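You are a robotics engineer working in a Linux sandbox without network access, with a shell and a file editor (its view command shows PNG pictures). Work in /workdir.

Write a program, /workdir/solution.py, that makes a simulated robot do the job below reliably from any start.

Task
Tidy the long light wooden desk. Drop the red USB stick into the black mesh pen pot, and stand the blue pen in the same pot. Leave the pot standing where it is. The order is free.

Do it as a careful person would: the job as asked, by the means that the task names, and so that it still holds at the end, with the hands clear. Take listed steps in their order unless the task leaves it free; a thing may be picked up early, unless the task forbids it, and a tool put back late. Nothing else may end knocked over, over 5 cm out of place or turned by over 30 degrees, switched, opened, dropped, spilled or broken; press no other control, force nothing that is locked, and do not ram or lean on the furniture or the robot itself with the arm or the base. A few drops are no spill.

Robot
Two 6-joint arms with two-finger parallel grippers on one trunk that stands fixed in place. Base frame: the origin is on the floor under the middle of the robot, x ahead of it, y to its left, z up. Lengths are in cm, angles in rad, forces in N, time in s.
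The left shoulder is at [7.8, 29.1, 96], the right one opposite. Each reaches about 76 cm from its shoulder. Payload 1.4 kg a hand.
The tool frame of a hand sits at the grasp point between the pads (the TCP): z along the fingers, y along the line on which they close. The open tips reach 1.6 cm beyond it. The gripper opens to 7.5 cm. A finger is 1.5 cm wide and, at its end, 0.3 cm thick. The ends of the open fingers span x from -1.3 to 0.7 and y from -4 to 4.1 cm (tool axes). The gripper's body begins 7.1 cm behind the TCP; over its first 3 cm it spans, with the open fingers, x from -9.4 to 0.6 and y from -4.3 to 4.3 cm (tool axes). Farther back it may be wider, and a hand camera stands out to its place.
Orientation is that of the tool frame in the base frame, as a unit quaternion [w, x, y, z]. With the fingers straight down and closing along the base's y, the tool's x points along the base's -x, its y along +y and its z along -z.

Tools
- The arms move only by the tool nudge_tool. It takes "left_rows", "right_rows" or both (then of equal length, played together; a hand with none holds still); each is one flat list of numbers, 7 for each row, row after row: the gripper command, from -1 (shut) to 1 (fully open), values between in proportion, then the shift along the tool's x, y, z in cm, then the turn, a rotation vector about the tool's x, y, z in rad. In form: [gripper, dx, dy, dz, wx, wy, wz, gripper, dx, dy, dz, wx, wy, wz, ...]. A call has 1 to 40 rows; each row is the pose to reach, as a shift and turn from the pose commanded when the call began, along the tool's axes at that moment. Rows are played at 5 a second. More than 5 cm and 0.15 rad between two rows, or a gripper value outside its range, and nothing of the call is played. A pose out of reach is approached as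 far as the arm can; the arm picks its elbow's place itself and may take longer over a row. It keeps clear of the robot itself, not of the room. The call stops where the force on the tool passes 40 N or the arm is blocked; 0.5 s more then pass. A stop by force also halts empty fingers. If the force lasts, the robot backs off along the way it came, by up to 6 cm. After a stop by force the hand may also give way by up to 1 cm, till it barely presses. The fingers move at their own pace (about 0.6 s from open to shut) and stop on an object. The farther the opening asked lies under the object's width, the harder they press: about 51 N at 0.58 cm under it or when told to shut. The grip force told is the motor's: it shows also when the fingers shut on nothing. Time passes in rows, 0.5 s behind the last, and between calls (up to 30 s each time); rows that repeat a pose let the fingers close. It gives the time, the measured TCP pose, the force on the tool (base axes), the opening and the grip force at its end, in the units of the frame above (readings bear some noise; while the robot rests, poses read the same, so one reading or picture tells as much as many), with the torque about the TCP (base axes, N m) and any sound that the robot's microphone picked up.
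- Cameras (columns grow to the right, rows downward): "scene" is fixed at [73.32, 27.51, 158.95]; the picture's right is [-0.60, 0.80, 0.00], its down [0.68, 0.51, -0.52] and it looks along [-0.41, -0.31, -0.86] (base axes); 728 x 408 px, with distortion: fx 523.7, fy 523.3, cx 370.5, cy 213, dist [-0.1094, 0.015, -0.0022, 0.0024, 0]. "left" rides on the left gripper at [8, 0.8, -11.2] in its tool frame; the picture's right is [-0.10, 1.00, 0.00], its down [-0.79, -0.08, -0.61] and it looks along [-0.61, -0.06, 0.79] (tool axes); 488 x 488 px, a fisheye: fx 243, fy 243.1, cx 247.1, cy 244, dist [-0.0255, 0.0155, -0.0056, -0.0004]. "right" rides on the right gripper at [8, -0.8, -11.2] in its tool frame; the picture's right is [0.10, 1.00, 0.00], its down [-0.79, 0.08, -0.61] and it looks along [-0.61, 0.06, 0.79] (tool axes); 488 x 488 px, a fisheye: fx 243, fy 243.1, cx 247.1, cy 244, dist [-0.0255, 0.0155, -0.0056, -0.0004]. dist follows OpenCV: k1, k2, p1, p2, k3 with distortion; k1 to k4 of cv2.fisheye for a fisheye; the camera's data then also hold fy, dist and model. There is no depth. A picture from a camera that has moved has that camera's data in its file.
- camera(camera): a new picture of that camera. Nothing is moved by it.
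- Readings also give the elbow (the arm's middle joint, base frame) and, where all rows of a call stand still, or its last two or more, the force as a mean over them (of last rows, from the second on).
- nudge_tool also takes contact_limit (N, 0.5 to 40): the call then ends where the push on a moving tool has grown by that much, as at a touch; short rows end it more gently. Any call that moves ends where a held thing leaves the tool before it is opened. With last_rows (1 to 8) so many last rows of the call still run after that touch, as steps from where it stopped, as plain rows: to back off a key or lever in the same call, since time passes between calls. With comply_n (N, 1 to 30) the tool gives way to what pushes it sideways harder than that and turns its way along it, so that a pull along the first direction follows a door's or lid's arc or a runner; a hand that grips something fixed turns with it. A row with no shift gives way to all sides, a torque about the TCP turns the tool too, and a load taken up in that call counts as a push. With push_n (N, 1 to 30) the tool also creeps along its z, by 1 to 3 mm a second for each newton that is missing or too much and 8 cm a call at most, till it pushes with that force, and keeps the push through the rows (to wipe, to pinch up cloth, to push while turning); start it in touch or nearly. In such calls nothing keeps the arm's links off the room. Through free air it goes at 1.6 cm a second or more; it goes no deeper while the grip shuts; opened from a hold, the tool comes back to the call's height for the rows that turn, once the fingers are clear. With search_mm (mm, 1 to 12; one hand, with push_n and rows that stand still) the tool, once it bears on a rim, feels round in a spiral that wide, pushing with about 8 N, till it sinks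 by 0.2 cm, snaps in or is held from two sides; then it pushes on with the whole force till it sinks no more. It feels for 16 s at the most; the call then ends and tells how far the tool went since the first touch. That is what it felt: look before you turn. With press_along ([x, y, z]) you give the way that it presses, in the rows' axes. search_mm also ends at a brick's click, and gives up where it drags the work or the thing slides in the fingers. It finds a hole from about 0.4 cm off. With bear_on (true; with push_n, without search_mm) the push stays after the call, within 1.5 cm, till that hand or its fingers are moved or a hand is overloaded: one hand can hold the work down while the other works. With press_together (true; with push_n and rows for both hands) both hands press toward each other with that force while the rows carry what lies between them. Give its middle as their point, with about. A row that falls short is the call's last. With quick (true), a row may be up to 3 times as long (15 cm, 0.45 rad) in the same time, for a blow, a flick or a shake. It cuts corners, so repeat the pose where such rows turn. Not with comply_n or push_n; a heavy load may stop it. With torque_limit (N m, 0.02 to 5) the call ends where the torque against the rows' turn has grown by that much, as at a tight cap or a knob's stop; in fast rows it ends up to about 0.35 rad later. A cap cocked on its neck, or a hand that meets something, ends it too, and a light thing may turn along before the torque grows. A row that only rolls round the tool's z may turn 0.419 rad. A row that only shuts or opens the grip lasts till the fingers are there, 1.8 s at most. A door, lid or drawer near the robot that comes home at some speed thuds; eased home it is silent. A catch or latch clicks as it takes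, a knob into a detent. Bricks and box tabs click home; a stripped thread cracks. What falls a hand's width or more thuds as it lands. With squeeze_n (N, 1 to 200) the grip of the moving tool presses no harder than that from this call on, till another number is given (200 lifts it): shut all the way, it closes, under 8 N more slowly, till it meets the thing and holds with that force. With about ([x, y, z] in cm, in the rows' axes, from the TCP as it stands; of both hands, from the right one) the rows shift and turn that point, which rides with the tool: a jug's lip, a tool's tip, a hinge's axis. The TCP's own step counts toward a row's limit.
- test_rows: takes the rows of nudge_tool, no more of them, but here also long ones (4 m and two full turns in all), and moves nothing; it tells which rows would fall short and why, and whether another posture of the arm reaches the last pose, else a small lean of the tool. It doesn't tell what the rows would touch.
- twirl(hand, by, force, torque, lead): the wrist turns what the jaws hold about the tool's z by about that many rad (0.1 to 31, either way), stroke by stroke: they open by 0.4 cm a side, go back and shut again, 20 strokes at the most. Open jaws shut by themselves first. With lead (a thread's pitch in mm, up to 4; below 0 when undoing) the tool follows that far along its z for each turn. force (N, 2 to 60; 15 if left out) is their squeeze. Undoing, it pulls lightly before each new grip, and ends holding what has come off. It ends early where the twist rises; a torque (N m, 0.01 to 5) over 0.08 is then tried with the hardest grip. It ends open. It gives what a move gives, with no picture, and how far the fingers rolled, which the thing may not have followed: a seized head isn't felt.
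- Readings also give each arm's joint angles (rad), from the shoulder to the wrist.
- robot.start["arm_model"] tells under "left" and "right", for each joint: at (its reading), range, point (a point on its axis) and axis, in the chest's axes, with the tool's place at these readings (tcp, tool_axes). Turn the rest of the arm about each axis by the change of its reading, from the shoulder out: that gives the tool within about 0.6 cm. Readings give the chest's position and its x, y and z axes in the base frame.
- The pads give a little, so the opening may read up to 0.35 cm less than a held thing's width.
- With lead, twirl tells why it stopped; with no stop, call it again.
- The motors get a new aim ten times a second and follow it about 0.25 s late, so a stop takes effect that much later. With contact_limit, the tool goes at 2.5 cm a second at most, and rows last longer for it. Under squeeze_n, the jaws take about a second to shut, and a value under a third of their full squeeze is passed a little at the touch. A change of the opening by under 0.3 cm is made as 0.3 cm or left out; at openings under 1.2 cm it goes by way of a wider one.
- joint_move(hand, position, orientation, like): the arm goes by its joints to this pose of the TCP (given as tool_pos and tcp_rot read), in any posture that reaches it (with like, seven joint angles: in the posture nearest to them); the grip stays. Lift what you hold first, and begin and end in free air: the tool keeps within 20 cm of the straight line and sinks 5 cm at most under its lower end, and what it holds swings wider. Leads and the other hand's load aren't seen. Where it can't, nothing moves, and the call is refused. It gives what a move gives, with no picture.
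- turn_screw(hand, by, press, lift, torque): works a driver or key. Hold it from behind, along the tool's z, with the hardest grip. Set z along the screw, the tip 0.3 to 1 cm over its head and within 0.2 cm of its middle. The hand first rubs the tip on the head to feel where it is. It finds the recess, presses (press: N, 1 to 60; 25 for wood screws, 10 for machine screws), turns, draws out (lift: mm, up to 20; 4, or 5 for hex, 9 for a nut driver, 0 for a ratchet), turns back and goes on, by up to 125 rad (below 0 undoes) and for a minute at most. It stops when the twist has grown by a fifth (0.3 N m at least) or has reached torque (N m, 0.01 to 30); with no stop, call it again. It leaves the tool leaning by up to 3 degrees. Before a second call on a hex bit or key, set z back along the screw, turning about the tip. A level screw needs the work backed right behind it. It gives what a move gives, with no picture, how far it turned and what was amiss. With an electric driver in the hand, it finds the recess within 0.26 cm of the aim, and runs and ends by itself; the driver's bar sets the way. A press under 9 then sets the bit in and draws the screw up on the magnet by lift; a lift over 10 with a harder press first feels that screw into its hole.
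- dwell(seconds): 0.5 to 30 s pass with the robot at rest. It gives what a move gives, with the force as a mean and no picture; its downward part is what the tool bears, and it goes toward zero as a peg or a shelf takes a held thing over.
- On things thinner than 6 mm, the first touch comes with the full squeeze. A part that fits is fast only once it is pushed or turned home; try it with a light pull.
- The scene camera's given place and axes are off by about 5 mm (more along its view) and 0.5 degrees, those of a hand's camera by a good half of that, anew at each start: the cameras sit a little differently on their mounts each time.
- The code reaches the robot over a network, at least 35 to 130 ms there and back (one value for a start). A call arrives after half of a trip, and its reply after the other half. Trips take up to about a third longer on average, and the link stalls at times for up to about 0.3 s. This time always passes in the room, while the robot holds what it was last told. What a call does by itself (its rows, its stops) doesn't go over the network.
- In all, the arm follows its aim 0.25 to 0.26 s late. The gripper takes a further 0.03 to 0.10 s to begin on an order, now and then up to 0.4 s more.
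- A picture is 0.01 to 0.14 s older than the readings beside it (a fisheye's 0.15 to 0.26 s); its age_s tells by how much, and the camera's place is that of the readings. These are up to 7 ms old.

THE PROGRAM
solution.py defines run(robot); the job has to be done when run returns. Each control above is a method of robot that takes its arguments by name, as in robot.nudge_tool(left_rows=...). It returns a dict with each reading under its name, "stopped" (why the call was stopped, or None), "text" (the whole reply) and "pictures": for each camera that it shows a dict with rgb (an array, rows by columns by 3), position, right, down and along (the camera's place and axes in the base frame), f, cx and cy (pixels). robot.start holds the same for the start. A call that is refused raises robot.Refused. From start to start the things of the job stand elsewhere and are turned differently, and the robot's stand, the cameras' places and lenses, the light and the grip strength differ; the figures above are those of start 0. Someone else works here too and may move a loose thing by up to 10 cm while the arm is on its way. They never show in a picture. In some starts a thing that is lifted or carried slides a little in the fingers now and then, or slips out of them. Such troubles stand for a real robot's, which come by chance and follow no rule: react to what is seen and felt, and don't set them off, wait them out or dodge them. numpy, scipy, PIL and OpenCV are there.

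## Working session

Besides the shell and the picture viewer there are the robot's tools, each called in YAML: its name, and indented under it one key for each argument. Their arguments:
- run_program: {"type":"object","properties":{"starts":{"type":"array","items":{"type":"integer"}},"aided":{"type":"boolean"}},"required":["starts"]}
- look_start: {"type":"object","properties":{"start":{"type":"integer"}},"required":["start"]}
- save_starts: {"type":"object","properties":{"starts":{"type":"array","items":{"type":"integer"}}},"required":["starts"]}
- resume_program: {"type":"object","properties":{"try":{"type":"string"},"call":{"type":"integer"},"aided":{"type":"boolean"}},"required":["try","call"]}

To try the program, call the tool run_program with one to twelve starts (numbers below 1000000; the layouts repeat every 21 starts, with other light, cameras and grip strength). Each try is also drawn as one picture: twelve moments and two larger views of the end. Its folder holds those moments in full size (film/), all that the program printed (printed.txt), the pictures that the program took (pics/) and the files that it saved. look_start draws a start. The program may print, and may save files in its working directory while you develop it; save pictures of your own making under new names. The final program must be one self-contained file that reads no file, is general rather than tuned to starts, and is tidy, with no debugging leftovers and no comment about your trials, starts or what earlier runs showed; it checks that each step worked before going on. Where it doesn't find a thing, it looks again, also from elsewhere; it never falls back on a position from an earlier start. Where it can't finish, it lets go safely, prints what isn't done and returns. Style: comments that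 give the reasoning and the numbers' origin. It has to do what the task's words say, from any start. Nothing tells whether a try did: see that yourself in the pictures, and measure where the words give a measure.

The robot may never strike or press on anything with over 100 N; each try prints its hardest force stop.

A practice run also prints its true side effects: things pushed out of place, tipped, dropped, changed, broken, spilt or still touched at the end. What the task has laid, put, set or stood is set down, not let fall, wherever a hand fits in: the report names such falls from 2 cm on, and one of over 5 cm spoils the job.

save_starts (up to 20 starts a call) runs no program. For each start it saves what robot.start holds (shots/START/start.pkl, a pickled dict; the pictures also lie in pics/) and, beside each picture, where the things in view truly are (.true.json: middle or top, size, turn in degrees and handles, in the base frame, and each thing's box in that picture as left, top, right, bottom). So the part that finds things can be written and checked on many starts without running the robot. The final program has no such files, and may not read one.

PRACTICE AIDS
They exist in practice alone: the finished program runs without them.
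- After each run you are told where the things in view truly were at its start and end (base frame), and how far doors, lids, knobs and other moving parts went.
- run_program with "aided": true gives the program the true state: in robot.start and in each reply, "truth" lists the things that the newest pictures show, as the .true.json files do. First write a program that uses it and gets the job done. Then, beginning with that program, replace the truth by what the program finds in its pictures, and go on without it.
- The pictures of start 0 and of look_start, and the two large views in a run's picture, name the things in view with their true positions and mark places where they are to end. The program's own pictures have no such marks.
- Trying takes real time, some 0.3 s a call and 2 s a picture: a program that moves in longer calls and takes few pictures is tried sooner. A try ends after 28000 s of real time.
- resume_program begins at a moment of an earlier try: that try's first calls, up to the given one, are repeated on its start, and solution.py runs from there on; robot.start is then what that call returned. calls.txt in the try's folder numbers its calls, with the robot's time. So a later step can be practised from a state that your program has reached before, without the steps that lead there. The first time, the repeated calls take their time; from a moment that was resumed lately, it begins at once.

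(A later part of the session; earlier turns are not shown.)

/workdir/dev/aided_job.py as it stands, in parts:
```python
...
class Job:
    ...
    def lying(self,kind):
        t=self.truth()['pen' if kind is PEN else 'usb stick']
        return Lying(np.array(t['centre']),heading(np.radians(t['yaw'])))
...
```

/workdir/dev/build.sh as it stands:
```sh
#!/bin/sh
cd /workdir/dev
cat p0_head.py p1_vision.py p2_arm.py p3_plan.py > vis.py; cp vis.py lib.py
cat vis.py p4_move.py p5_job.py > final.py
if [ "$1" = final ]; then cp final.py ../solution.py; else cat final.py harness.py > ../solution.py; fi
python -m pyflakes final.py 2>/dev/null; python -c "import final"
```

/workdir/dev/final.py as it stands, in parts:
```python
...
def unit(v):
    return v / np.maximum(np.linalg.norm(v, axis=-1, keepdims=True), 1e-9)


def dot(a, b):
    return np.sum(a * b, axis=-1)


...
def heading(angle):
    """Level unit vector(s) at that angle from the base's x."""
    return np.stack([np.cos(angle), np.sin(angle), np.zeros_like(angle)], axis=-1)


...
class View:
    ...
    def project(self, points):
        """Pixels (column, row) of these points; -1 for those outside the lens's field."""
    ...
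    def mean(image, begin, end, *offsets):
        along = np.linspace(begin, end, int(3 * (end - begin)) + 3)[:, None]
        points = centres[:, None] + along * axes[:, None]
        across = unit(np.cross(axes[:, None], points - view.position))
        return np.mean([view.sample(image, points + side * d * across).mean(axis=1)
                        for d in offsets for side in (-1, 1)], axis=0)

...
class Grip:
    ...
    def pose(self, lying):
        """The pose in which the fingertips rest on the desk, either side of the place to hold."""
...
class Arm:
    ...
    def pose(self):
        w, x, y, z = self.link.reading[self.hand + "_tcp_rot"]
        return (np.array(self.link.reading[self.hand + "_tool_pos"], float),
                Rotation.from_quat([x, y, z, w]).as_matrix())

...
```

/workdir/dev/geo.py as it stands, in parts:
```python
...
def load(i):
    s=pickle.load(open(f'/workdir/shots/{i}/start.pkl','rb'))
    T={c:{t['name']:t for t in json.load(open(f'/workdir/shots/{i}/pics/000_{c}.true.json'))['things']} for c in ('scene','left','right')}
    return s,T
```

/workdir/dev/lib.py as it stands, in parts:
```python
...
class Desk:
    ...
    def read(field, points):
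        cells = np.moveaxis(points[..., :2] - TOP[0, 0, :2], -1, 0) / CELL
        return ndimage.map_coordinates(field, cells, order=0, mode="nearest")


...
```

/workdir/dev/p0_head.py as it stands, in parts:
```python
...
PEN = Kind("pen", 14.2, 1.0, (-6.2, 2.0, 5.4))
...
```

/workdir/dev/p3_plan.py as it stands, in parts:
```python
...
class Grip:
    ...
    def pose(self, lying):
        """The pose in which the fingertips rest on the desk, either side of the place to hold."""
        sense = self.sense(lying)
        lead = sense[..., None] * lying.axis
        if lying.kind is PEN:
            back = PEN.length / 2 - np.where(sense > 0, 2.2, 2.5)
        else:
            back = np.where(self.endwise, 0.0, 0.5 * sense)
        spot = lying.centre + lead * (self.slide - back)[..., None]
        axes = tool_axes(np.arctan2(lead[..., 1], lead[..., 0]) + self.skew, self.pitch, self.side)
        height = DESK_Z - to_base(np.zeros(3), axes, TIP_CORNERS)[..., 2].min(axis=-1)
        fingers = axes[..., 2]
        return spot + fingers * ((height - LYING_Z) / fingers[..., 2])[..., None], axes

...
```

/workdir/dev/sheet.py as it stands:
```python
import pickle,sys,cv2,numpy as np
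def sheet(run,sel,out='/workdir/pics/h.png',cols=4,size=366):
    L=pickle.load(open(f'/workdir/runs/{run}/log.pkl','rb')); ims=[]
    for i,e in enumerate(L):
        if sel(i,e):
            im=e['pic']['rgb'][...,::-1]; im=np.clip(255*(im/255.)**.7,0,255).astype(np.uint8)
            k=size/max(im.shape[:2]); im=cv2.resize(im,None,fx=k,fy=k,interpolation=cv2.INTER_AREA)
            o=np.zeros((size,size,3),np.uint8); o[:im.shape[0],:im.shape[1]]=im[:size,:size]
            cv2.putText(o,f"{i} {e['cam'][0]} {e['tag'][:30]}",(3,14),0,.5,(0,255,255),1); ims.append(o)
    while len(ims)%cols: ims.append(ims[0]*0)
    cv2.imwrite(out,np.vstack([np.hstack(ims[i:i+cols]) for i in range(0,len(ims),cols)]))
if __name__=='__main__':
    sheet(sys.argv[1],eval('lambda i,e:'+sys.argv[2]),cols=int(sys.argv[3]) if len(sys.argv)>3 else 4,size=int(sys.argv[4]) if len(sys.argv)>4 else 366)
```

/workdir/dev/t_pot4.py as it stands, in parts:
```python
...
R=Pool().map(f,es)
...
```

View /workdir/pics/h.png

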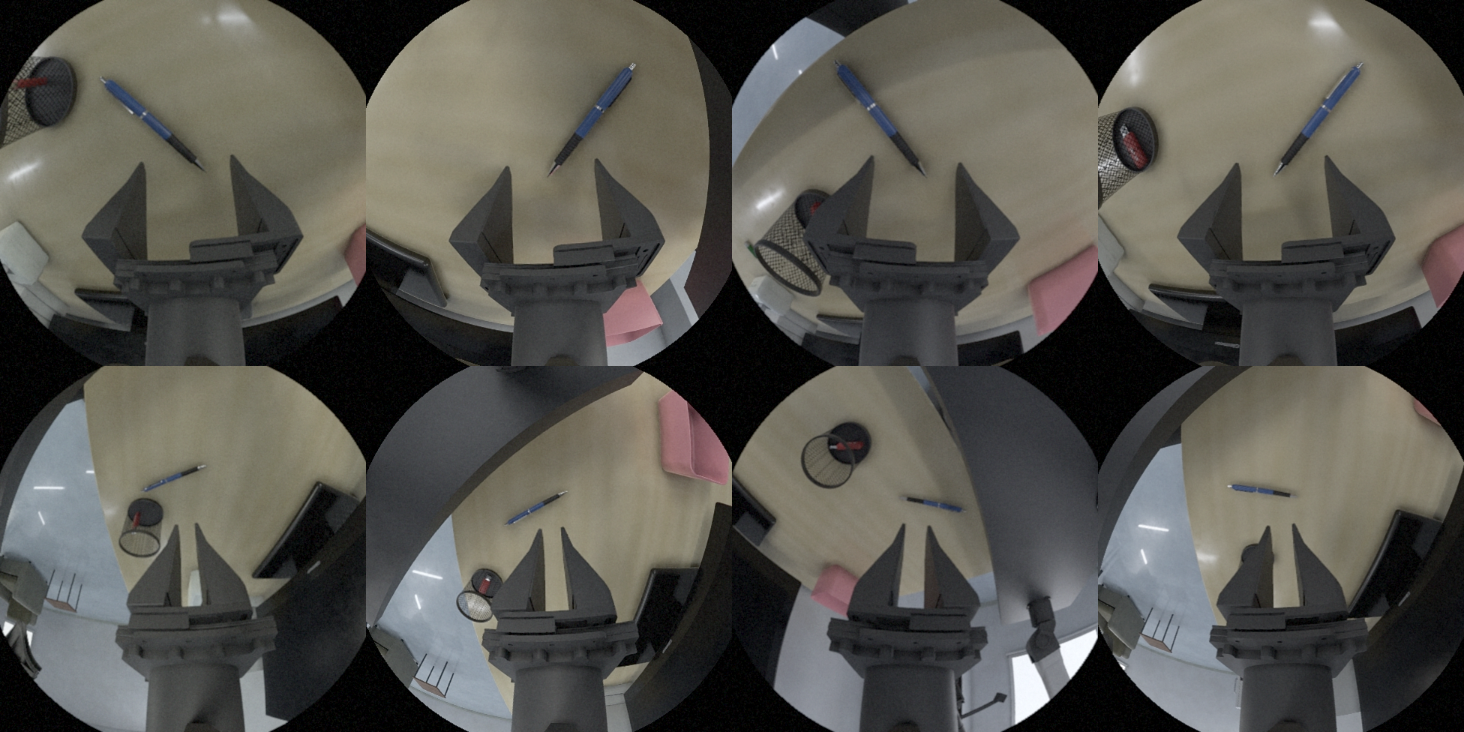

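```bash
cd /workdir/dev && cat > t_slide.py <<'EOF'
import pickle,glob,sys,numpy as np,base,os
from final import *
A=[]
for d in sorted(glob.glob('/workdir/runs/'+sys.argv[1])):
    if not os.path.exists(d+'/scores.pkl'): continue
    S,M=pickle.load(open(d+'/scores.pkl','rb')); L=pickle.load(open(d+'/log.pkl','rb'))
    for (f,k,sc,i,b),(f2,k2,sc2,i2,b2) in zip(S,S[1:]):
        if f.startswith('find_lying<sight_again<pick') and k=='pen' and f2.startswith('pen_in_hand'):
            h=L[i]['cam']; R=base.pose(L[i]['reading'],h)[1]; y=R[:,1]
            s=np.degrees(np.arcsin(dot(heading(b[3]),unit(y*[1,1,0])))); sense=np.sign(dot(heading(b[3]),R[:,0]))
            A.append((abs(s),sense,b2[0],np.degrees(b2[1]),L[i2]['reading'][h+'_width']))
            if abs(s)>10: print(d[-12:],np.round(A[-1],2))
A=np.array(A); B=A[A[:,0]<=10]
for s in (1,-1): print(s,(B[:,1]==s).sum(),np.percentile(B[B[:,1]==s][:,2:],[0,10,50,90,100],axis=0).round(2).T)
EOF
python t_slide.py '0[12][0-9]*'
```

```text
012_start126 [20.07 -1.    0.15  1.    0.88]
012_start127 [20.87 -1.   -0.3  -1.56  0.84]
012_start130 [21.12  1.    0.08 -1.33  0.88]
013_start155 [19.36  1.   -0.32 -2.07  0.86]
013_start156 [21.26 -1.    0.   -1.57  0.86]
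013_start157 [20.37 -1.    0.57 -0.63  0.9 ]
013_start158 [20.45  1.    0.15 -3.28  0.88]
016_start222 [18.07 -1.   -0.35  3.34  0.82]
016_start243 [18.38 -1.   -0.26  5.63  0.78]
017_start300 [19.65  1.   -0.45  0.82  1.1 ]
017_start306 [19.81 -1.   -0.59  3.46  0.82]
018_start316 [20.84 -1.    0.15  1.41  0.7 ]
020_start400 [19.95 -1.   -0.09  8.23  0.78]
020_start411 [19.48 -1.   -0.33  1.76  0.81]
020_start421 [20.05 -1.    0.63  3.12  0.74]
021_start406 [39.86 -1.    0.54  2.24  0.77]
021_start407 [39.89  1.    0.88 -0.52  0.87]
021_start408 [40.7   1.    0.75 -0.61  1.09]
021_start413 [39.33 -1.    0.09  0.96  0.78]
021_start414 [40.08 -1.   -0.15  2.34  0.88]
021_start416 [40.23 -1.   -0.25  2.68  0.85]
021_start417 [39.71 -1.    0.66  3.35  0.79]
021_start419 [38.55  1.    0.97 -1.62  1.1 ]
1 41 [[ -0.42  -0.2    0.08   0.73   0.96]
 [-11.08  -6.02  -0.8    3.08  16.91]
 [  0.79   0.84   1.02   1.15   1.17]]
-1 54 [[-6.300e-01 -3.300e-01 -1.000e-02  3.200e-01  5.700e-01]
 [-7.540e+00 -1.170e+00  2.150e+00  5.110e+00  2.543e+01]
 [ 7.600e-01  7.700e-01  7.900e-01  8.300e-01  1.100e+00]]
```

```bash
cd /workdir/dev && python - <<'EOF'
def sub(f,a,b):
    s=open(f).read(); assert s.count(a)==1,(f,a,s.count(a)); open(f,'w').write(s.replace(a,b))
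sub('p3_plan.py','''        if lying.kind is PEN:
            back = PEN.length / 2 - np.where(sense > 0, 2.2, 2.5)
        else:
            back = np.where(self.endwise, 0.0, 0.5 * sense)
        spot = lying.centre + lead * (self.slide - back)[..., None]
''','''        if lying.kind is PEN:  # being turned pushes it outward, so it is then held farther in
            along = (self.slide + np.where(sense > 0, 2.2, 2.5) - PEN.length / 2) * np.cos(self.turn)
        else:
            along = np.where(self.endwise, 0.0, -0.5 * sense)
        spot = lying.centre + lead * along[..., None]
''')
EOF
./build.sh
```

```text
(no output)
```

run_program:
  starts: [411,432,453,474,463,484,431,428,430,420,423,424]

```text
start 411: the program ran to its end; ended at 368 s after 176 calls; force stops 0; side effects: none; picture: runs/022_start411/film.png
truly, at the start (base frame, cm): usb stick middle [56.3, -10.9, 70.4], turned -5.0 degrees; pen pot middle [53.0, -0.9, 74.9], turned -6.0 degrees; pen middle [62.0, 12.6, 70.5], turned 116.0 degrees
truly, at the end (base frame, cm): usb stick middle [64.7, -1.6, 70.4], turned -74.0 degrees; pen pot middle [53.0, -0.9, 74.9], turned -6.0 degrees; pen middle [54.7, -2.3, 77.0], turned -32.0 degrees
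The USB stick: it was moved while the hand came down.
The USB stick: the fingers did not close on it.
The USB stick: the fingers did not close on it.
The USB stick: the fingers did not close on it.
The USB stick: the fingers did not close on it.
The USB stick: the fingers did not close on it.
The USB stick: no hand has room to take it.
The USB stick: no hand has room to take it.
The USB stick: the looks do not agree on where it lies.
The USB stick: no hand has room to take it.
The USB stick: no hand has room to take it.
The USB stick: no hand has room to take it.
Not done: the USB stick is not in the pot.
The pen is in the pot.

start 432: the program ran to its end; ended at 99 s after 71 calls; force stops 0; side effects: none; picture: runs/022_start432/film.png
truly, at the start (base frame, cm): usb stick middle [56.3, -10.9, 70.4], turned -5.0 degrees; pen pot middle [53.0, -0.9, 74.9], turned -6.0 degrees; pen middle [62.0, 12.6, 70.5], turned 116.0 degrees
truly, at the end (base frame, cm): usb stick middle [53.9, -0.8, 70.8], turned 79.0 degrees; pen pot middle [53.0, -0.9, 74.9], turned -7.0 degrees; pen middle [55.0, -2.2, 78.0], turned -32.0 degrees
   [robot] 37.7 heard: thud
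The USB stick is in the pot.
The pen is in the pot.

start 453: the program ran to its end; ended at 242 s after 151 calls; force stops 0; side effects: none; picture: runs/022_start453/film.png
truly, at the start (base frame, cm): usb stick middle [56.3, -10.9, 70.4], turned -5.0 degrees; pen pot middle [53.0, -0.9, 74.9], turned -6.0 degrees; pen middle [62.0, 12.6, 70.5], turned 116.0 degrees
truly, at the end (base frame, cm): usb stick middle [53.4, -0.8, 70.8], turned 98.0 degrees; pen pot middle [53.0, -0.9, 74.9], turned -6.0 degrees; pen middle [55.1, -2.5, 78.0], turned -35.0 degrees
The USB stick: it was moved while the hand came down.
   [robot] 70.1 heard: thud
The USB stick is in the pot.
   [robot] 115.2 stopped in row 9 (left hand): the held thing left the tool; the commanded pose is now the measured one
The pen: it slipped out of the fingers.
   [robot] 148.9 stopped in row 6 (left hand): the held thing left the tool; the commanded pose is now the measured one
The pen: it slipped out of the fingers.
   [robot] 181.3 stopped in row 9 (left hand): the held thing left the tool; the commanded pose is now the measured one
The pen: it slipped out of the fingers.
The pen is in the pot.

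start 474: the program ran to its end; ended at 111 s after 81 calls; force stops 0; side effects: none; picture: runs/022_start474/film.png
truly, at the start (base frame, cm): usb stick middle [56.3, -10.9, 70.4], turned -5.0 degrees; pen pot middle [53.0, -0.9, 74.9], turned -6.0 degrees; pen middle [62.0, 12.6, 70.5], turned 116.0 degrees
truly, at the end (base frame, cm): usb stick middle [53.8, -1.0, 70.8], turned 41.0 degrees; pen pot middle [53.0, -0.9, 74.9], turned -6.0 degrees; pen middle [55.0, -2.5, 78.1], turned -35.0 degrees
The USB stick: it was moved while the hand came down.
The USB stick is in the pot.
The pen is in the pot.

start 463: the program ran to its end; ended at 174 s after 113 calls; force stops 0; side effects: none; picture: runs/022_start463/film.png
truly, at the start (base frame, cm): usb stick middle [56.8, -26.3, 70.4], turned 45.0 degrees; pen pot middle [37.5, -10.0, 74.9], turned 11.0 degrees; pen middle [52.7, 3.9, 70.5], turned 126.0 degrees
truly, at the end (base frame, cm): usb stick middle [38.2, -9.1, 70.8], turned 143.0 degrees; pen pot middle [37.5, -10.1, 74.9], turned 11.0 degrees; pen middle [37.9, -10.4, 76.2], turned 139.0 degrees; pink plastic box middle [25.8, 56.9, 75.5], turned 53.0 degrees; thick old television middle [71.2, 29.2, 99.0], turned -40.0 degrees
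The USB stick is in the pot.
The pen: it is not over the middle of the pot.
The pen: it was laid down for a better grip.
The pen is in the pot.

start 484: the program ran to its end; ended at 108 s after 81 calls; force stops 0; side effects: none; picture: runs/022_start484/film.png
truly, at the start (base frame, cm): usb stick middle [56.8, -26.3, 70.4], turned 45.0 degrees; pen pot middle [37.5, -10.0, 74.9], turned 11.0 degrees; pen middle [52.7, 3.9, 70.5], turned 126.0 degrees
truly, at the end (base frame, cm): usb stick middle [38.3, -9.5, 70.8], turned -60.0 degrees; pen pot middle [37.5, -10.0, 74.9], turned 11.0 degrees; pen middle [39.5, -8.1, 78.2], turned 52.0 degrees; pink plastic box middle [25.8, 56.9, 75.5], turned 53.0 degrees; thick old television middle [71.2, 29.2, 99.0], turned -40.0 degrees
The USB stick: it was moved while the hand came down.
The USB stick is in the pot.
The pen is in the pot.

start 431: the program ran to its end; ended at 104 s after 69 calls; force stops 0; side effects: none; picture: runs/022_start431/film.png
truly, at the start (base frame, cm): usb stick middle [59.6, -12.2, 70.4], turned -50.0 degrees; pen pot middle [45.0, -0.6, 74.9], turned -25.0 degrees; pen middle [31.5, 3.2, 70.5], turned 76.0 degrees; aa battery middle [59.6, -23.4, 70.7], turned 45.0 degrees
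truly, at the end (base frame, cm): usb stick middle [45.8, -0.9, 70.8], turned 23.0 degrees; pen pot middle [45.0, -0.6, 74.9], turned -25.0 degrees; pen middle [46.6, -2.4, 78.0], turned -50.0 degrees; pink plastic box middle [29.4, 53.4, 75.5], turned 53.0 degrees; aa battery middle [59.6, -23.4, 70.7], turned 45.0 degrees
   [robot] 42.1 heard: thud
The USB stick is in the pot.
The pen is in the pot.

start 428: the program ran to its end; ended at 112 s after 82 calls; force stops 0; side effects: none; picture: runs/022_start428/film.png
truly, at the start (base frame, cm): usb stick middle [53.7, -16.6, 70.4], turned -24.0 degrees; pen pot middle [52.3, -4.4, 74.9], turned 50.0 degrees; pen middle [34.1, 20.5, 70.5], turned 81.0 degrees
truly, at the end (base frame, cm): usb stick middle [52.5, -4.5, 71.3], turned 40.0 degrees; pen pot middle [52.3, -4.4, 74.9], turned 50.0 degrees; pen middle [52.7, -4.6, 76.3], turned 140.0 degrees; thick old television middle [67.7, 32.7, 99.0], turned -40.0 degrees; pink plastic box middle [22.3, 60.5, 75.5], turned 53.0 degrees; aa battery middle [61.2, -18.3, 70.7], turned 45.0 degrees
The USB stick: it was moved while the hand came down.
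The USB stick is in the pot.
The pen is in the pot.

start 430: the program ran to its end; ended at 365 s after 226 calls; force stops 0; side effects: none; picture: runs/022_start430/film.png
truly, at the start (base frame, cm): usb stick middle [56.1, -11.4, 70.4], turned -39.0 degrees; pen pot middle [57.0, 4.2, 74.9], turned 99.0 degrees; pen middle [36.6, 4.9, 70.5], turned -41.0 degrees
truly, at the end (base frame, cm): usb stick middle [56.7, 4.7, 70.8], turned -10.0 degrees; pen pot middle [57.0, 4.2, 74.9], turned 99.0 degrees; pen middle [56.4, 4.4, 76.4], turned 170.0 degrees
The USB stick is in the pot.
   [robot] 79.2 stopped in row 7 (left hand): the held thing left the tool; the commanded pose is now the measured one
The pen: it slipped out of the fingers.
The pen: it was laid down for a better grip.
The pen: it swung in the fingers.
The pen: it was laid down for a better grip.
   [robot] 192.8 stopped in row 6 (left hand): the held thing left the tool; the commanded pose is now the measured one
The pen: it slipped out of the fingers.
The pen: it does not show under the hand.
The pen: no hand has room to take it.
The pen: no hand has room to take it.
The pen: no hand has room to take it.
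The pen: no hand has room to take it.
The pen: no hand has room to take it.
Not done: the pen is not in the pot.

start 420: the program ran to its end; ended at 578 s after 230 calls; force stops 0; side effects: none; picture: runs/022_start420/film.png
truly, at the start (base frame, cm): usb stick middle [45.0, -11.7, 70.4], turned 57.0 degrees; pen pot middle [54.7, 7.9, 74.9], turned 107.0 degrees; pen middle [36.2, 13.9, 70.5], turned -40.0 degrees; aa battery middle [65.6, -10.3, 70.7], turned 45.0 degrees
truly, at the end (base frame, cm): usb stick middle [45.0, -11.7, 70.4], turned 57.0 degrees; pen pot middle [54.7, 7.9, 74.9], turned 107.0 degrees; pen middle [36.2, 13.9, 70.5], turned -40.0 degrees; pink plastic box middle [29.3, 60.5, 75.5], turned 53.0 degrees
The USB stick: it does not show under the hand.
The USB stick: it does not show under the hand.
The USB stick: it does not show under the hand.
The USB stick: it does not show under the hand.
The USB stick: it does not show under the hand.
The USB stick: it does not show under the hand.
The USB stick: it does not show under the hand.
The USB stick: it does not show under the hand.
The USB stick: it does not show under the hand.
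The USB stick: it does not show under the hand.
The USB stick: it does not show under the hand.
The USB stick: it does not show under the hand.
Not done: the USB stick is not in the pot.
The pen: it does not show under the hand.
The pen: it is nowhere to be seen.
The pen: it does not show under the hand.
The pen: it is nowhere to be seen.
The pen: it does not show under the hand.
The pen: it does not show under the hand.
The pen: it is nowhere to be seen.
The pen: it does not show under the hand.
The pen: it does not show under the hand.
The pen: it is nowhere to be seen.
The pen: it does not show under the hand.
The pen: it does not show under the hand.
Not done: the pen is not in the pot.

start 423: the program ran to its end; ended at 107 s after 76 calls; force stops 0; side effects: none; picture: runs/022_start423/film.png
truly, at the start (base frame, cm): usb stick middle [51.1, -13.4, 70.4], turned -25.0 degrees; pen pot middle [39.0, -6.9, 74.9], turned -57.0 degrees; pen middle [23.5, 7.3, 70.5], turned -8.0 degrees; aa battery middle [51.9, -24.0, 70.7], turned 45.0 degrees
truly, at the end (base frame, cm): usb stick middle [39.1, -7.6, 70.8], turned -23.0 degrees; pen pot middle [39.0, -6.9, 74.9], turned -57.0 degrees; pen middle [40.2, -9.3, 78.1], turned -63.0 degrees; aa battery middle [51.9, -24.0, 70.7], turned 45.0 degrees; pink plastic box middle [25.8, 56.9, 75.5], turned 53.0 degrees; thick old television middle [71.2, 29.2, 99.0], turned -40.0 degrees
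The USB stick: it was moved while the hand came down.
The USB stick is in the pot.
The pen is in the pot.

start 424: the program ran to its end; ended at 123 s after 85 calls; force stops 0; side effects: none; picture: runs/022_start424/film.png
truly, at the start (base frame, cm): usb stick middle [57.6, -26.2, 70.4], turned -69.0 degrees; pen pot middle [61.2, -3.0, 74.9], turned -98.0 degrees; pen middle [40.9, 2.6, 70.5], turned 15.0 degrees
truly, at the end (base frame, cm): usb stick middle [61.2, -3.1, 70.8], turned 171.0 degrees; pen pot middle [61.3, -3.0, 74.9], turned -98.0 degrees; pen middle [61.5, -3.6, 76.2], turned -70.0 degrees; pink plastic box middle [29.4, 53.4, 75.5], turned 53.0 degrees
The USB stick: it was moved while the hand came down.
   [robot] 64.9 heard: thud
The USB stick is in the pot.
The pen is in the pot.
```

```bash
cd /workdir/dev && python sheet.py 022_start420 "3<=i<15" 4 366; python - <<'EOF'
import pickle,numpy as np
S,M=pickle.load(open('/workdir/runs/022_start420/scores.pkl','rb'))
for f,k,sc,i,b in S[:24]: print(f,k,round(sc,2),i,np.round(b,1))
EOF
```

```text
find_pot<survey<put_in_pot  2.47 5 [54.4  8.2 79.8  0.   0. ]
find_lying<locate<put_in_pot USB stick 0.66 6 [ 44.6 -12.1  70.5   1. ]
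find_lying<sight_again<hover USB stick 0.62 7 [ 44.9 -11.7  70.5   4.2]
find_lying<sight_again<hover USB stick 0.59 8 [ 44.7 -11.6  70.5   4.2]
find_lying<sight_again<pick USB stick 0.45 9 [ 45.4 -10.4  70.5   1.1]
find_lying<locate<put_in_pot USB stick 0.53 10 [ 44.9 -10.5  70.5   4.2]
find_lying<locate<put_in_pot USB stick 0.51 12 [ 44.9 -10.3  70.5   1. ]
find_lying<locate<put_in_pot USB stick 0.52 14 [ 45.  -10.1  70.5   1. ]
find_lying<locate<put_in_pot USB stick 0.49 16 [ 45.  -10.1  70.5   1. ]
find_lying<locate<put_in_pot USB stick 0.51 18 [ 45.  -10.1  70.5   1. ]
find_lying<sight_again<hover USB stick 0.55 19 [ 44.7 -11.3  70.5   4.2]
find_lying<sight_again<hover USB stick 0.62 20 [ 44.8 -11.4  70.5   4.2]
find_lying<locate<put_in_pot USB stick 0.53 22 [ 44.9 -10.4  70.5   4.2]
find_lying<sight_again<hover USB stick 0.59 23 [ 44.7 -11.4  70.5   4.2]
find_lying<locate<put_in_pot USB stick 0.52 25 [ 44.7 -10.5  70.5   4.1]
find_lying<sight_again<hover USB stick 0.58 26 [ 44.7 -11.3  70.5   4.2]
find_lying<sight_again<pick USB stick 0.42 27 [ 44.8 -10.7  70.5   1.1]
find_lying<locate<put_in_pot USB stick 0.52 28 [ 44.9 -10.4  70.5   1. ]
find_lying<locate<put_in_pot USB stick 0.5 30 [ 45.  -10.   70.5   1. ]
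find_lying<locate<put_in_pot USB stick 0.5 32 [ 45.  -10.   70.5   1. ]
find_lying<sight_again<hover USB stick 0.6 33 [ 44.8 -11.3  70.5   4.2]
find_lying<locate<put_in_pot USB stick 0.52 35 [ 44.8 -10.5  70.5   4.2]
find_lying<sight_again<hover USB stick 0.57 36 [ 44.5 -11.2  70.5   4.2]
find_lying<sight_again<hover USB stick 0.58 37 [ 44.5 -11.3  70.5   4.2]
```

View /workdir/pics/h.png

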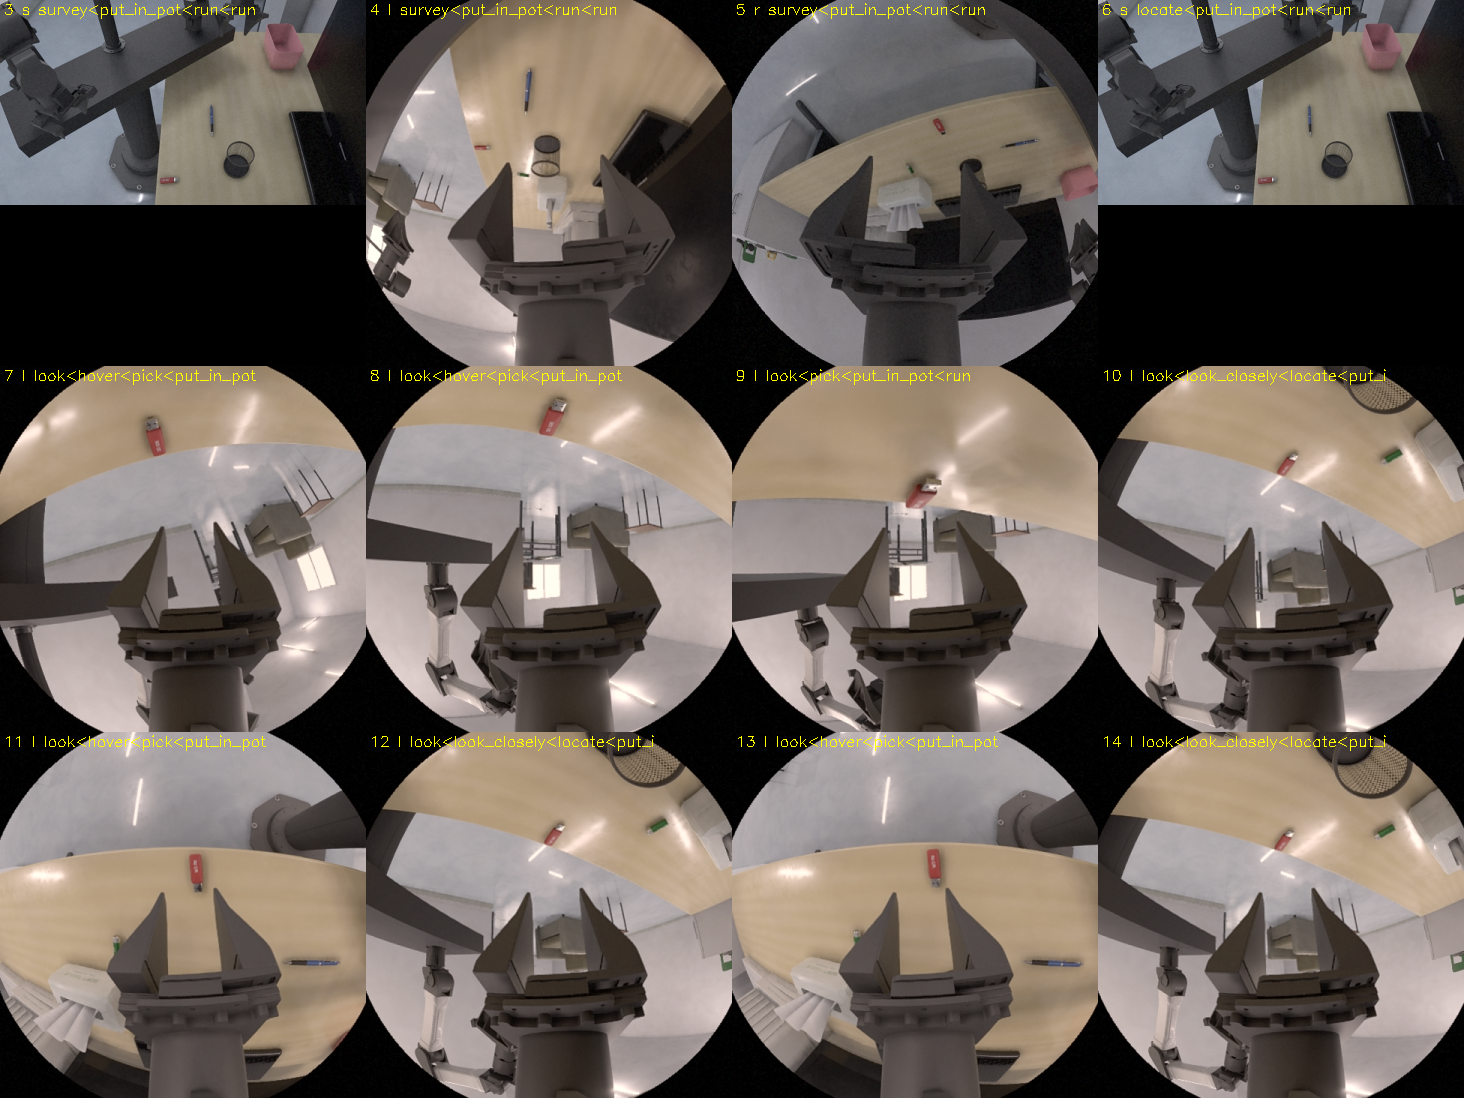

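```bash
cd /workdir/dev && cat > t_cast.py <<'EOF'
import pickle,glob,os,numpy as np,geo,cv2
from final import *
out=[]
for d in sorted(glob.glob('/workdir/runs/*')):
    if not os.path.exists(d+'/log.pkl'): continue
    try: L=pickle.load(open(d+'/log.pkl','rb'))
    except Exception: continue
    n=int(d.split('start')[-1]); T=geo.load(n%21)[1]['scene']
    pts=[np.array(T[k]['centre'][:2]) for k in('pen','usb stick','pen pot')]
    P=np.vstack([a+(b-a)*t+o for a,b in((pts[0],pts[1]),(pts[0],pts[2]),(pts[1],pts[2])) for t in np.linspace(0,1,15) for o in ([3,0],[6,0],[3,3],[3,-3],[9,0],[6,6])]); P=np.column_stack([P,np.full(len(P),70.)])
    for e in L:
        if not e['tag'].startswith('survey') or (e['pic']['rgb']==90).all(): continue
        c=geo.Cam(e['pic']); px=c.project(P).round().astype(int); rgb=cv2.GaussianBlur(np.float32(e['pic']['rgb']),(0,0),.8); h,w=rgb.shape[:2]
        ok=(px[:,0]>=0)&(px[:,0]<w)&(px[:,1]>=0)&(px[:,1]<h); t=np.log(rgb[px[ok,1],px[ok,0]]+5)
        t=t[t.mean(1)>np.percentile(t.mean(1),85)-.3]; m=np.median(t,0)
        tone=np.log(rgb+5); r,g,b=np.moveaxis(tone,-1,0); y=(abs(r-b-.3)<.2)&(abs(r-g-.06)<.12)&(g>np.log(50)); wd=np.median(tone[y],0) if y.any() else np.zeros(3)
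        out.append((n,e['cam'],m,wd))
pickle.dump(out,open('cast.pkl','wb'))
M=np.array([o[2] for o in out]); W=np.array([o[3] for o in out]); np.set_printoptions(precision=2,suppress=True)
F=lambda M:np.column_stack([M[:,0]-M[:,2],M[:,0]-M[:,1],M[:,1]-M[:,2],np.exp(M[:,1])])
print(len(M)); print('r-b r-g g-b G'); print(np.percentile(F(M),[0,1,10,50,90,99,100],axis=0)); print(F(M).std(0))
E=abs(F(M)-F(W))[:,:3].max(1)
for i in np.argsort(-E)[:14]: print(out[i][:2],F(M)[i],F(W)[i])
EOF
python t_cast.py
```

```text
Traceback (most recent call last):
  File "/workdir/dev/t_cast.py", line 12, in <module>
    if not e['tag'].startswith('survey') or (e['pic']['rgb']==90).all(): continue
           ~^^^^^^^
TypeError: tuple indices must be integers or slices, not str
```

```bash
cd /workdir/dev && sed -i "s/        if not e\['tag'\].startswith('survey')/        if not isinstance(e,dict) or not e.get('tag','').startswith('survey')/" t_cast.py && python t_cast.py
```

```text
444
r-b r-g g-b G
[[ -0.04  -0.07  -0.01  81.18]
 [  0.05  -0.02   0.04  84.41]
 [  0.17   0.01   0.14  90.99]
 [  0.25   0.06   0.2  107.48]
 [  0.32   0.09   0.24 129.58]
 [  0.39   0.13   0.27 162.55]
 [  0.46   0.19   0.29 205.06]]
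[ 0.07  0.03  0.04 16.47]
(420, 'left') [  0.46   0.19   0.27 135.21] [  0.2    0.11   0.09 132.8 ]
(410, 'left') [ -0.03  -0.01  -0.01 205.06] [  0.23   0.06   0.18 102.67]
(158, 'left') [ -0.01  -0.01   0.   184.62] [  0.21   0.04   0.17 104.48]
(221, 'left') [  0.05  -0.02   0.07 157.43] [ 0.24  0.02  0.22 89.57]
(305, 'left') [  0.05   0.03   0.02 158.79] [  0.25   0.08   0.17 104.76]
(217, 'scene') [  0.07   0.02   0.05 152.22] [  0.25   0.06   0.19 103.92]
(111, 'scene') [ -0.04  -0.07   0.03 110.74] [ 0.13  0.03  0.1  70.66]
(106, 'scene') [  0.05   0.01   0.04 151.12] [  0.2    0.04   0.16 111.35]
(463, 'scene') [  0.06   0.02   0.04 137.6 ] [ 0.21  0.05  0.16 99.13]
(228, 'scene') [  0.13   0.04   0.09 118.76] [ 0.27  0.07  0.2  86.82]
(431, 'left') [  0.09   0.     0.08 168.59] [  0.22   0.03   0.19 123.54]
(313, 'scene') [  0.03  -0.01   0.04 114.07] [ 0.17  0.01  0.16 90.89]
(4, 'scene') [  0.08   0.01   0.07 121.29] [ 0.21  0.04  0.17 90.5 ]
(400, 'scene') [  0.14   0.03   0.11 133.84] [  0.26   0.05   0.21 103.22]
```

```bash
cd /workdir/dev && cat > t_cast2.py <<'EOF'
import pickle,glob,os,numpy as np,cv2,sys
from multiprocessing import Pool
def old(tone):
    r,g,b=np.moveaxis(tone,-1,0); y=(abs(r-b-.3)<.2)&(abs(r-g-.06)<.12)&(g>np.log(50)); return np.median(tone[y],0) if y.any() else np.zeros(3)
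def new(tone,pc,drop):
    p=tone.reshape(-1,3); r,g,b=p.T; lit=p[(g>np.log(50))&(abs(r-g-.07)<.2)]
    y=(lit[:,0]+lit[:,1])/2-lit[:,2] if drop<0 else lit[:,1]-lit[:,2]
    return np.median(lit[y>np.percentile(y,pc)-abs(drop)],0)
V=[(95,.12),(95,.15),(92,.12),(97,.15),(95,-.15),(92,-.12)]
def f(d):
    try: L=pickle.load(open(d+'/log.pkl','rb'))
    except Exception: return []
    out=[]
    for i,e in enumerate(L):
        if not isinstance(e,dict) or 'tag' not in e: continue
        tone=np.log(cv2.GaussianBlur(np.float32(e['pic']['rgb']),(0,0),.8)+5)[::3,::3]
        o=old(tone); r,g,b=np.moveaxis(tone-o,-1,0); share=((abs(r-b)<.1)&(abs(r-g)<.08)&(g>-.7)).sum()/(tone[...,1]>np.log(50)).sum()
        out.append((os.path.basename(d),i,e['cam'],e['tag'][:28],o,[new(tone,*v) for v in V],share))
    return out
if __name__=='__main__':
    R=sum(Pool(2).map(f,sorted(glob.glob('/workdir/runs/0[12]*'))),[]); pickle.dump(R,open('cast2.pkl','wb'))
    F=lambda M:np.stack([M[...,0]-M[...,2],M[...,0]-M[...,1],M[...,1]],-1); np.set_printoptions(precision=2,suppress=True,linewidth=170)
    G=[r for r in R if '420' not in r[0]]
    O=F(np.array([r[4] for r in G])); N=F(np.array([r[5] for r in G])); print(len(G),'share',np.percentile([r[6] for r in G],[0,1,10,50]))
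    for k,v in enumerate(V): print(v,np.percentile(N[:,k]-O,[0,1,50,99,100],axis=0).T.tolist().__repr__()[:0],*np.percentile(N[:,k]-O,[0,1,50,99,100],axis=0).T)
    E=abs(N[:,1]-O)@[1,1,.3]
    for i in np.argsort(-E)[:14]: print(G[i][:4],O[i],N[i,1],round(G[i][6],2))
    B=[r for r in R if '420' in r[0] and r[2]=='left']; print(np.percentile(F(np.array([r[5][1] for r in B])),[0,50,100],axis=0))
EOF
python t_cast2.py
```

```text
2989 share [0.01 0.11 0.19 0.48]
(95, 0.12)  [-0.29 -0.02  0.    0.02  0.16] [-0.11 -0.01  0.    0.01  0.05] [-0.11 -0.02 -0.    0.04  0.35]
(95, 0.15)  [-0.29 -0.06 -0.    0.01  0.08] [-0.12 -0.02 -0.    0.    0.03] [-0.24 -0.04 -0.    0.03  0.34]
(92, 0.12)  [-0.29 -0.05  0.    0.01  0.16] [-0.12 -0.01  0.    0.    0.04] [-0.23 -0.03 -0.    0.04  0.34]
(97, 0.15)  [-0.29 -0.04 -0.    0.01  0.16] [-0.12 -0.01 -0.    0.    0.04] [-0.22 -0.02 -0.    0.03  0.34]
(95, -0.15)  [-0.29 -0.02  0.    0.02  0.16] [-0.12 -0.01  0.    0.01  0.05] [-0.17 -0.01 -0.    0.04  0.35]
(92, -0.12)  [-0.29 -0.02  0.    0.02  0.16] [-0.11 -0.01  0.    0.01  0.05] [-0.16 -0.02 -0.    0.04  0.35]
('011_start106', 29, 'left', 'look<check_hold<place<put_in') [0.17 0.12 4.53] [-0.04  0.    4.87] 0.02
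('011_start106', 30, 'left', 'look<place<put_in_pot<run') [0.26 0.09 5.04] [-0.03  0.01  4.93] 0.03
('017_start310', 21, 'left', 'look<check_hold<place<put_in') [0.29 0.1  4.82] [0.   0.01 4.88] 0.02
('011_start106', 31, 'left', 'look<check_hold<place<put_in') [0.25 0.09 4.91] [-0.04  0.01  4.87] 0.01
('011_start111', 3, 'scene', 'survey<put_in_pot<run<run') [0.14 0.03 4.25] [ 0.04 -0.06  4.51] 0.04
('011_start111', 0, 'scene', 'start') [0.14 0.04 4.25] [ 0.04 -0.06  4.47] 0.03
('011_start111', 6, 'scene', 'locate<put_in_pot<run<run') [0.13 0.03 4.23] [ 0.04 -0.06  4.52] 0.07
('022_start430', 26, 'left', 'look<check_hold<place<put_in') [0.21 0.04 5.01] [0.05 0.01 4.78] 0.09
('011_start111', 15, 'scene', 'locate<put_in_pot<run<run') [0.13 0.01 4.26] [ 0.04 -0.06  4.52] 0.15
('022_start430', 25, 'left', 'look<check_hold<place<put_in') [0.21 0.04 4.95] [0.06 0.01 4.73] 0.09
('021_start406', 24, 'left', 'look<place<put_in_pot<run') [0.17 0.01 4.6 ] [ 0.03 -0.04  4.69] 0.09
('022_start430', 38, 'left', 'look<place<put_in_pot<run') [0.2  0.03 4.91] [0.1  0.01 4.68] 0.1
('022_start430', 37, 'left', 'look<check_hold<place<put_in') [0.21 0.04 4.92] [0.09 0.   4.79] 0.1
('017_start310', 22, 'left', 'look<place<put_in_pot<run') [0.26 0.09 4.86] [0.13 0.05 4.9 ] 0.06
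[[0.46 0.19 4.65]
 [0.47 0.2  4.8 ]
 [0.48 0.21 4.91]]
```

```bash
cd /workdir/dev && cat > t_cast3.py <<'EOF'
import pickle,numpy as np,collections
R=pickle.load(open('cast2.pkl','rb')); F=lambda M:np.stack([M[...,0]-M[...,2],M[...,0]-M[...,1],M[...,1]],-1); np.set_printoptions(precision=2,suppress=True,linewidth=170)
by=collections.defaultdict(list)
for r in R: by[r[0],r[2]].append(r)
for tag in('start','survey'):
  for k in (0,3,4):
    E=[];S=[];names=[]
    for key,rs in by.items():
        ref=np.median(F(np.array([r[5][0] for r in rs])),0)
        for r in rs:
            if r[3].startswith(tag): E.append(F(r[5][k])-ref); S.append(r[6]); names.append(key)
    E=np.array(E); print(tag,k,len(E),*np.percentile(E,[0,1,50,99,100],axis=0).T,'share',np.percentile(S,[0,1,5,50]), [names[i] for i in np.argsort(E[:,0])[:2]])
ref=np.array([np.median(F(np.array([r[5][0] for r in rs])),0) for rs in by.values()]); print(np.percentile(ref,[0,1,10,50,90,99,100],axis=0).T)
E=np.vstack([F(np.array([r[5][0] for r in rs]))-np.median(F(np.array([r[5][0] for r in rs])),0) for rs in by.values()]); print(np.percentile(E,[.5,1,10,50,90,99,100],axis=0).T)
EOF
python t_cast3.py
```

```text
start 0 348 [-0.02 -0.02  0.    0.02  0.03] [-0.01 -0.01  0.    0.01  0.02] [-0.15 -0.12 -0.02  0.11  0.15] share [0.03 0.12 0.13 0.33] [('022_start411', 'right'), ('020_start411', 'right')]
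start 3 348 [-0.02 -0.02  0.    0.02  0.03] [-0.01 -0.01  0.    0.01  0.02] [-0.15 -0.12 -0.02  0.11  0.15] share [0.03 0.12 0.13 0.33] [('022_start411', 'right'), ('020_start411', 'right')]
start 4 348 [-0.02 -0.02  0.    0.02  0.03] [-0.01 -0.01  0.    0.01  0.02] [-0.15 -0.12 -0.02  0.11  0.15] share [0.03 0.12 0.13 0.33] [('022_start411', 'right'), ('020_start411', 'right')]
survey 0 348 [-0.01 -0.01  0.    0.02  0.03] [-0.   -0.    0.    0.01  0.02] [-0.12 -0.08  0.    0.11  0.14] share [0.04 0.17 0.21 0.31] [('022_start411', 'right'), ('020_start411', 'right')]
survey 3 348 [-0.01 -0.01  0.    0.02  0.03] [-0.   -0.    0.    0.01  0.02] [-0.11 -0.08  0.    0.11  0.14] share [0.04 0.17 0.21 0.31] [('022_start411', 'right'), ('020_start411', 'right')]
survey 4 348 [-0.01 -0.01  0.    0.02  0.03] [-0.   -0.    0.    0.01  0.02] [-0.12 -0.08  0.    0.11  0.14] share [0.04 0.17 0.21 0.31] [('022_start411', 'right'), ('020_start411', 'right')]
[[ 0.04  0.14  0.19  0.26  0.33  0.39  0.47]
 [-0.06 -0.02  0.02  0.06  0.09  0.13  0.2 ]
 [ 4.37  4.41  4.5   4.63  4.8   4.89  5.1 ]]
[[-0.1  -0.07 -0.01  0.    0.01  0.02  0.03]
 [-0.03 -0.02 -0.    0.    0.    0.01  0.02]
 [-0.21 -0.17 -0.07  0.    0.08  0.18  0.3 ]]
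```

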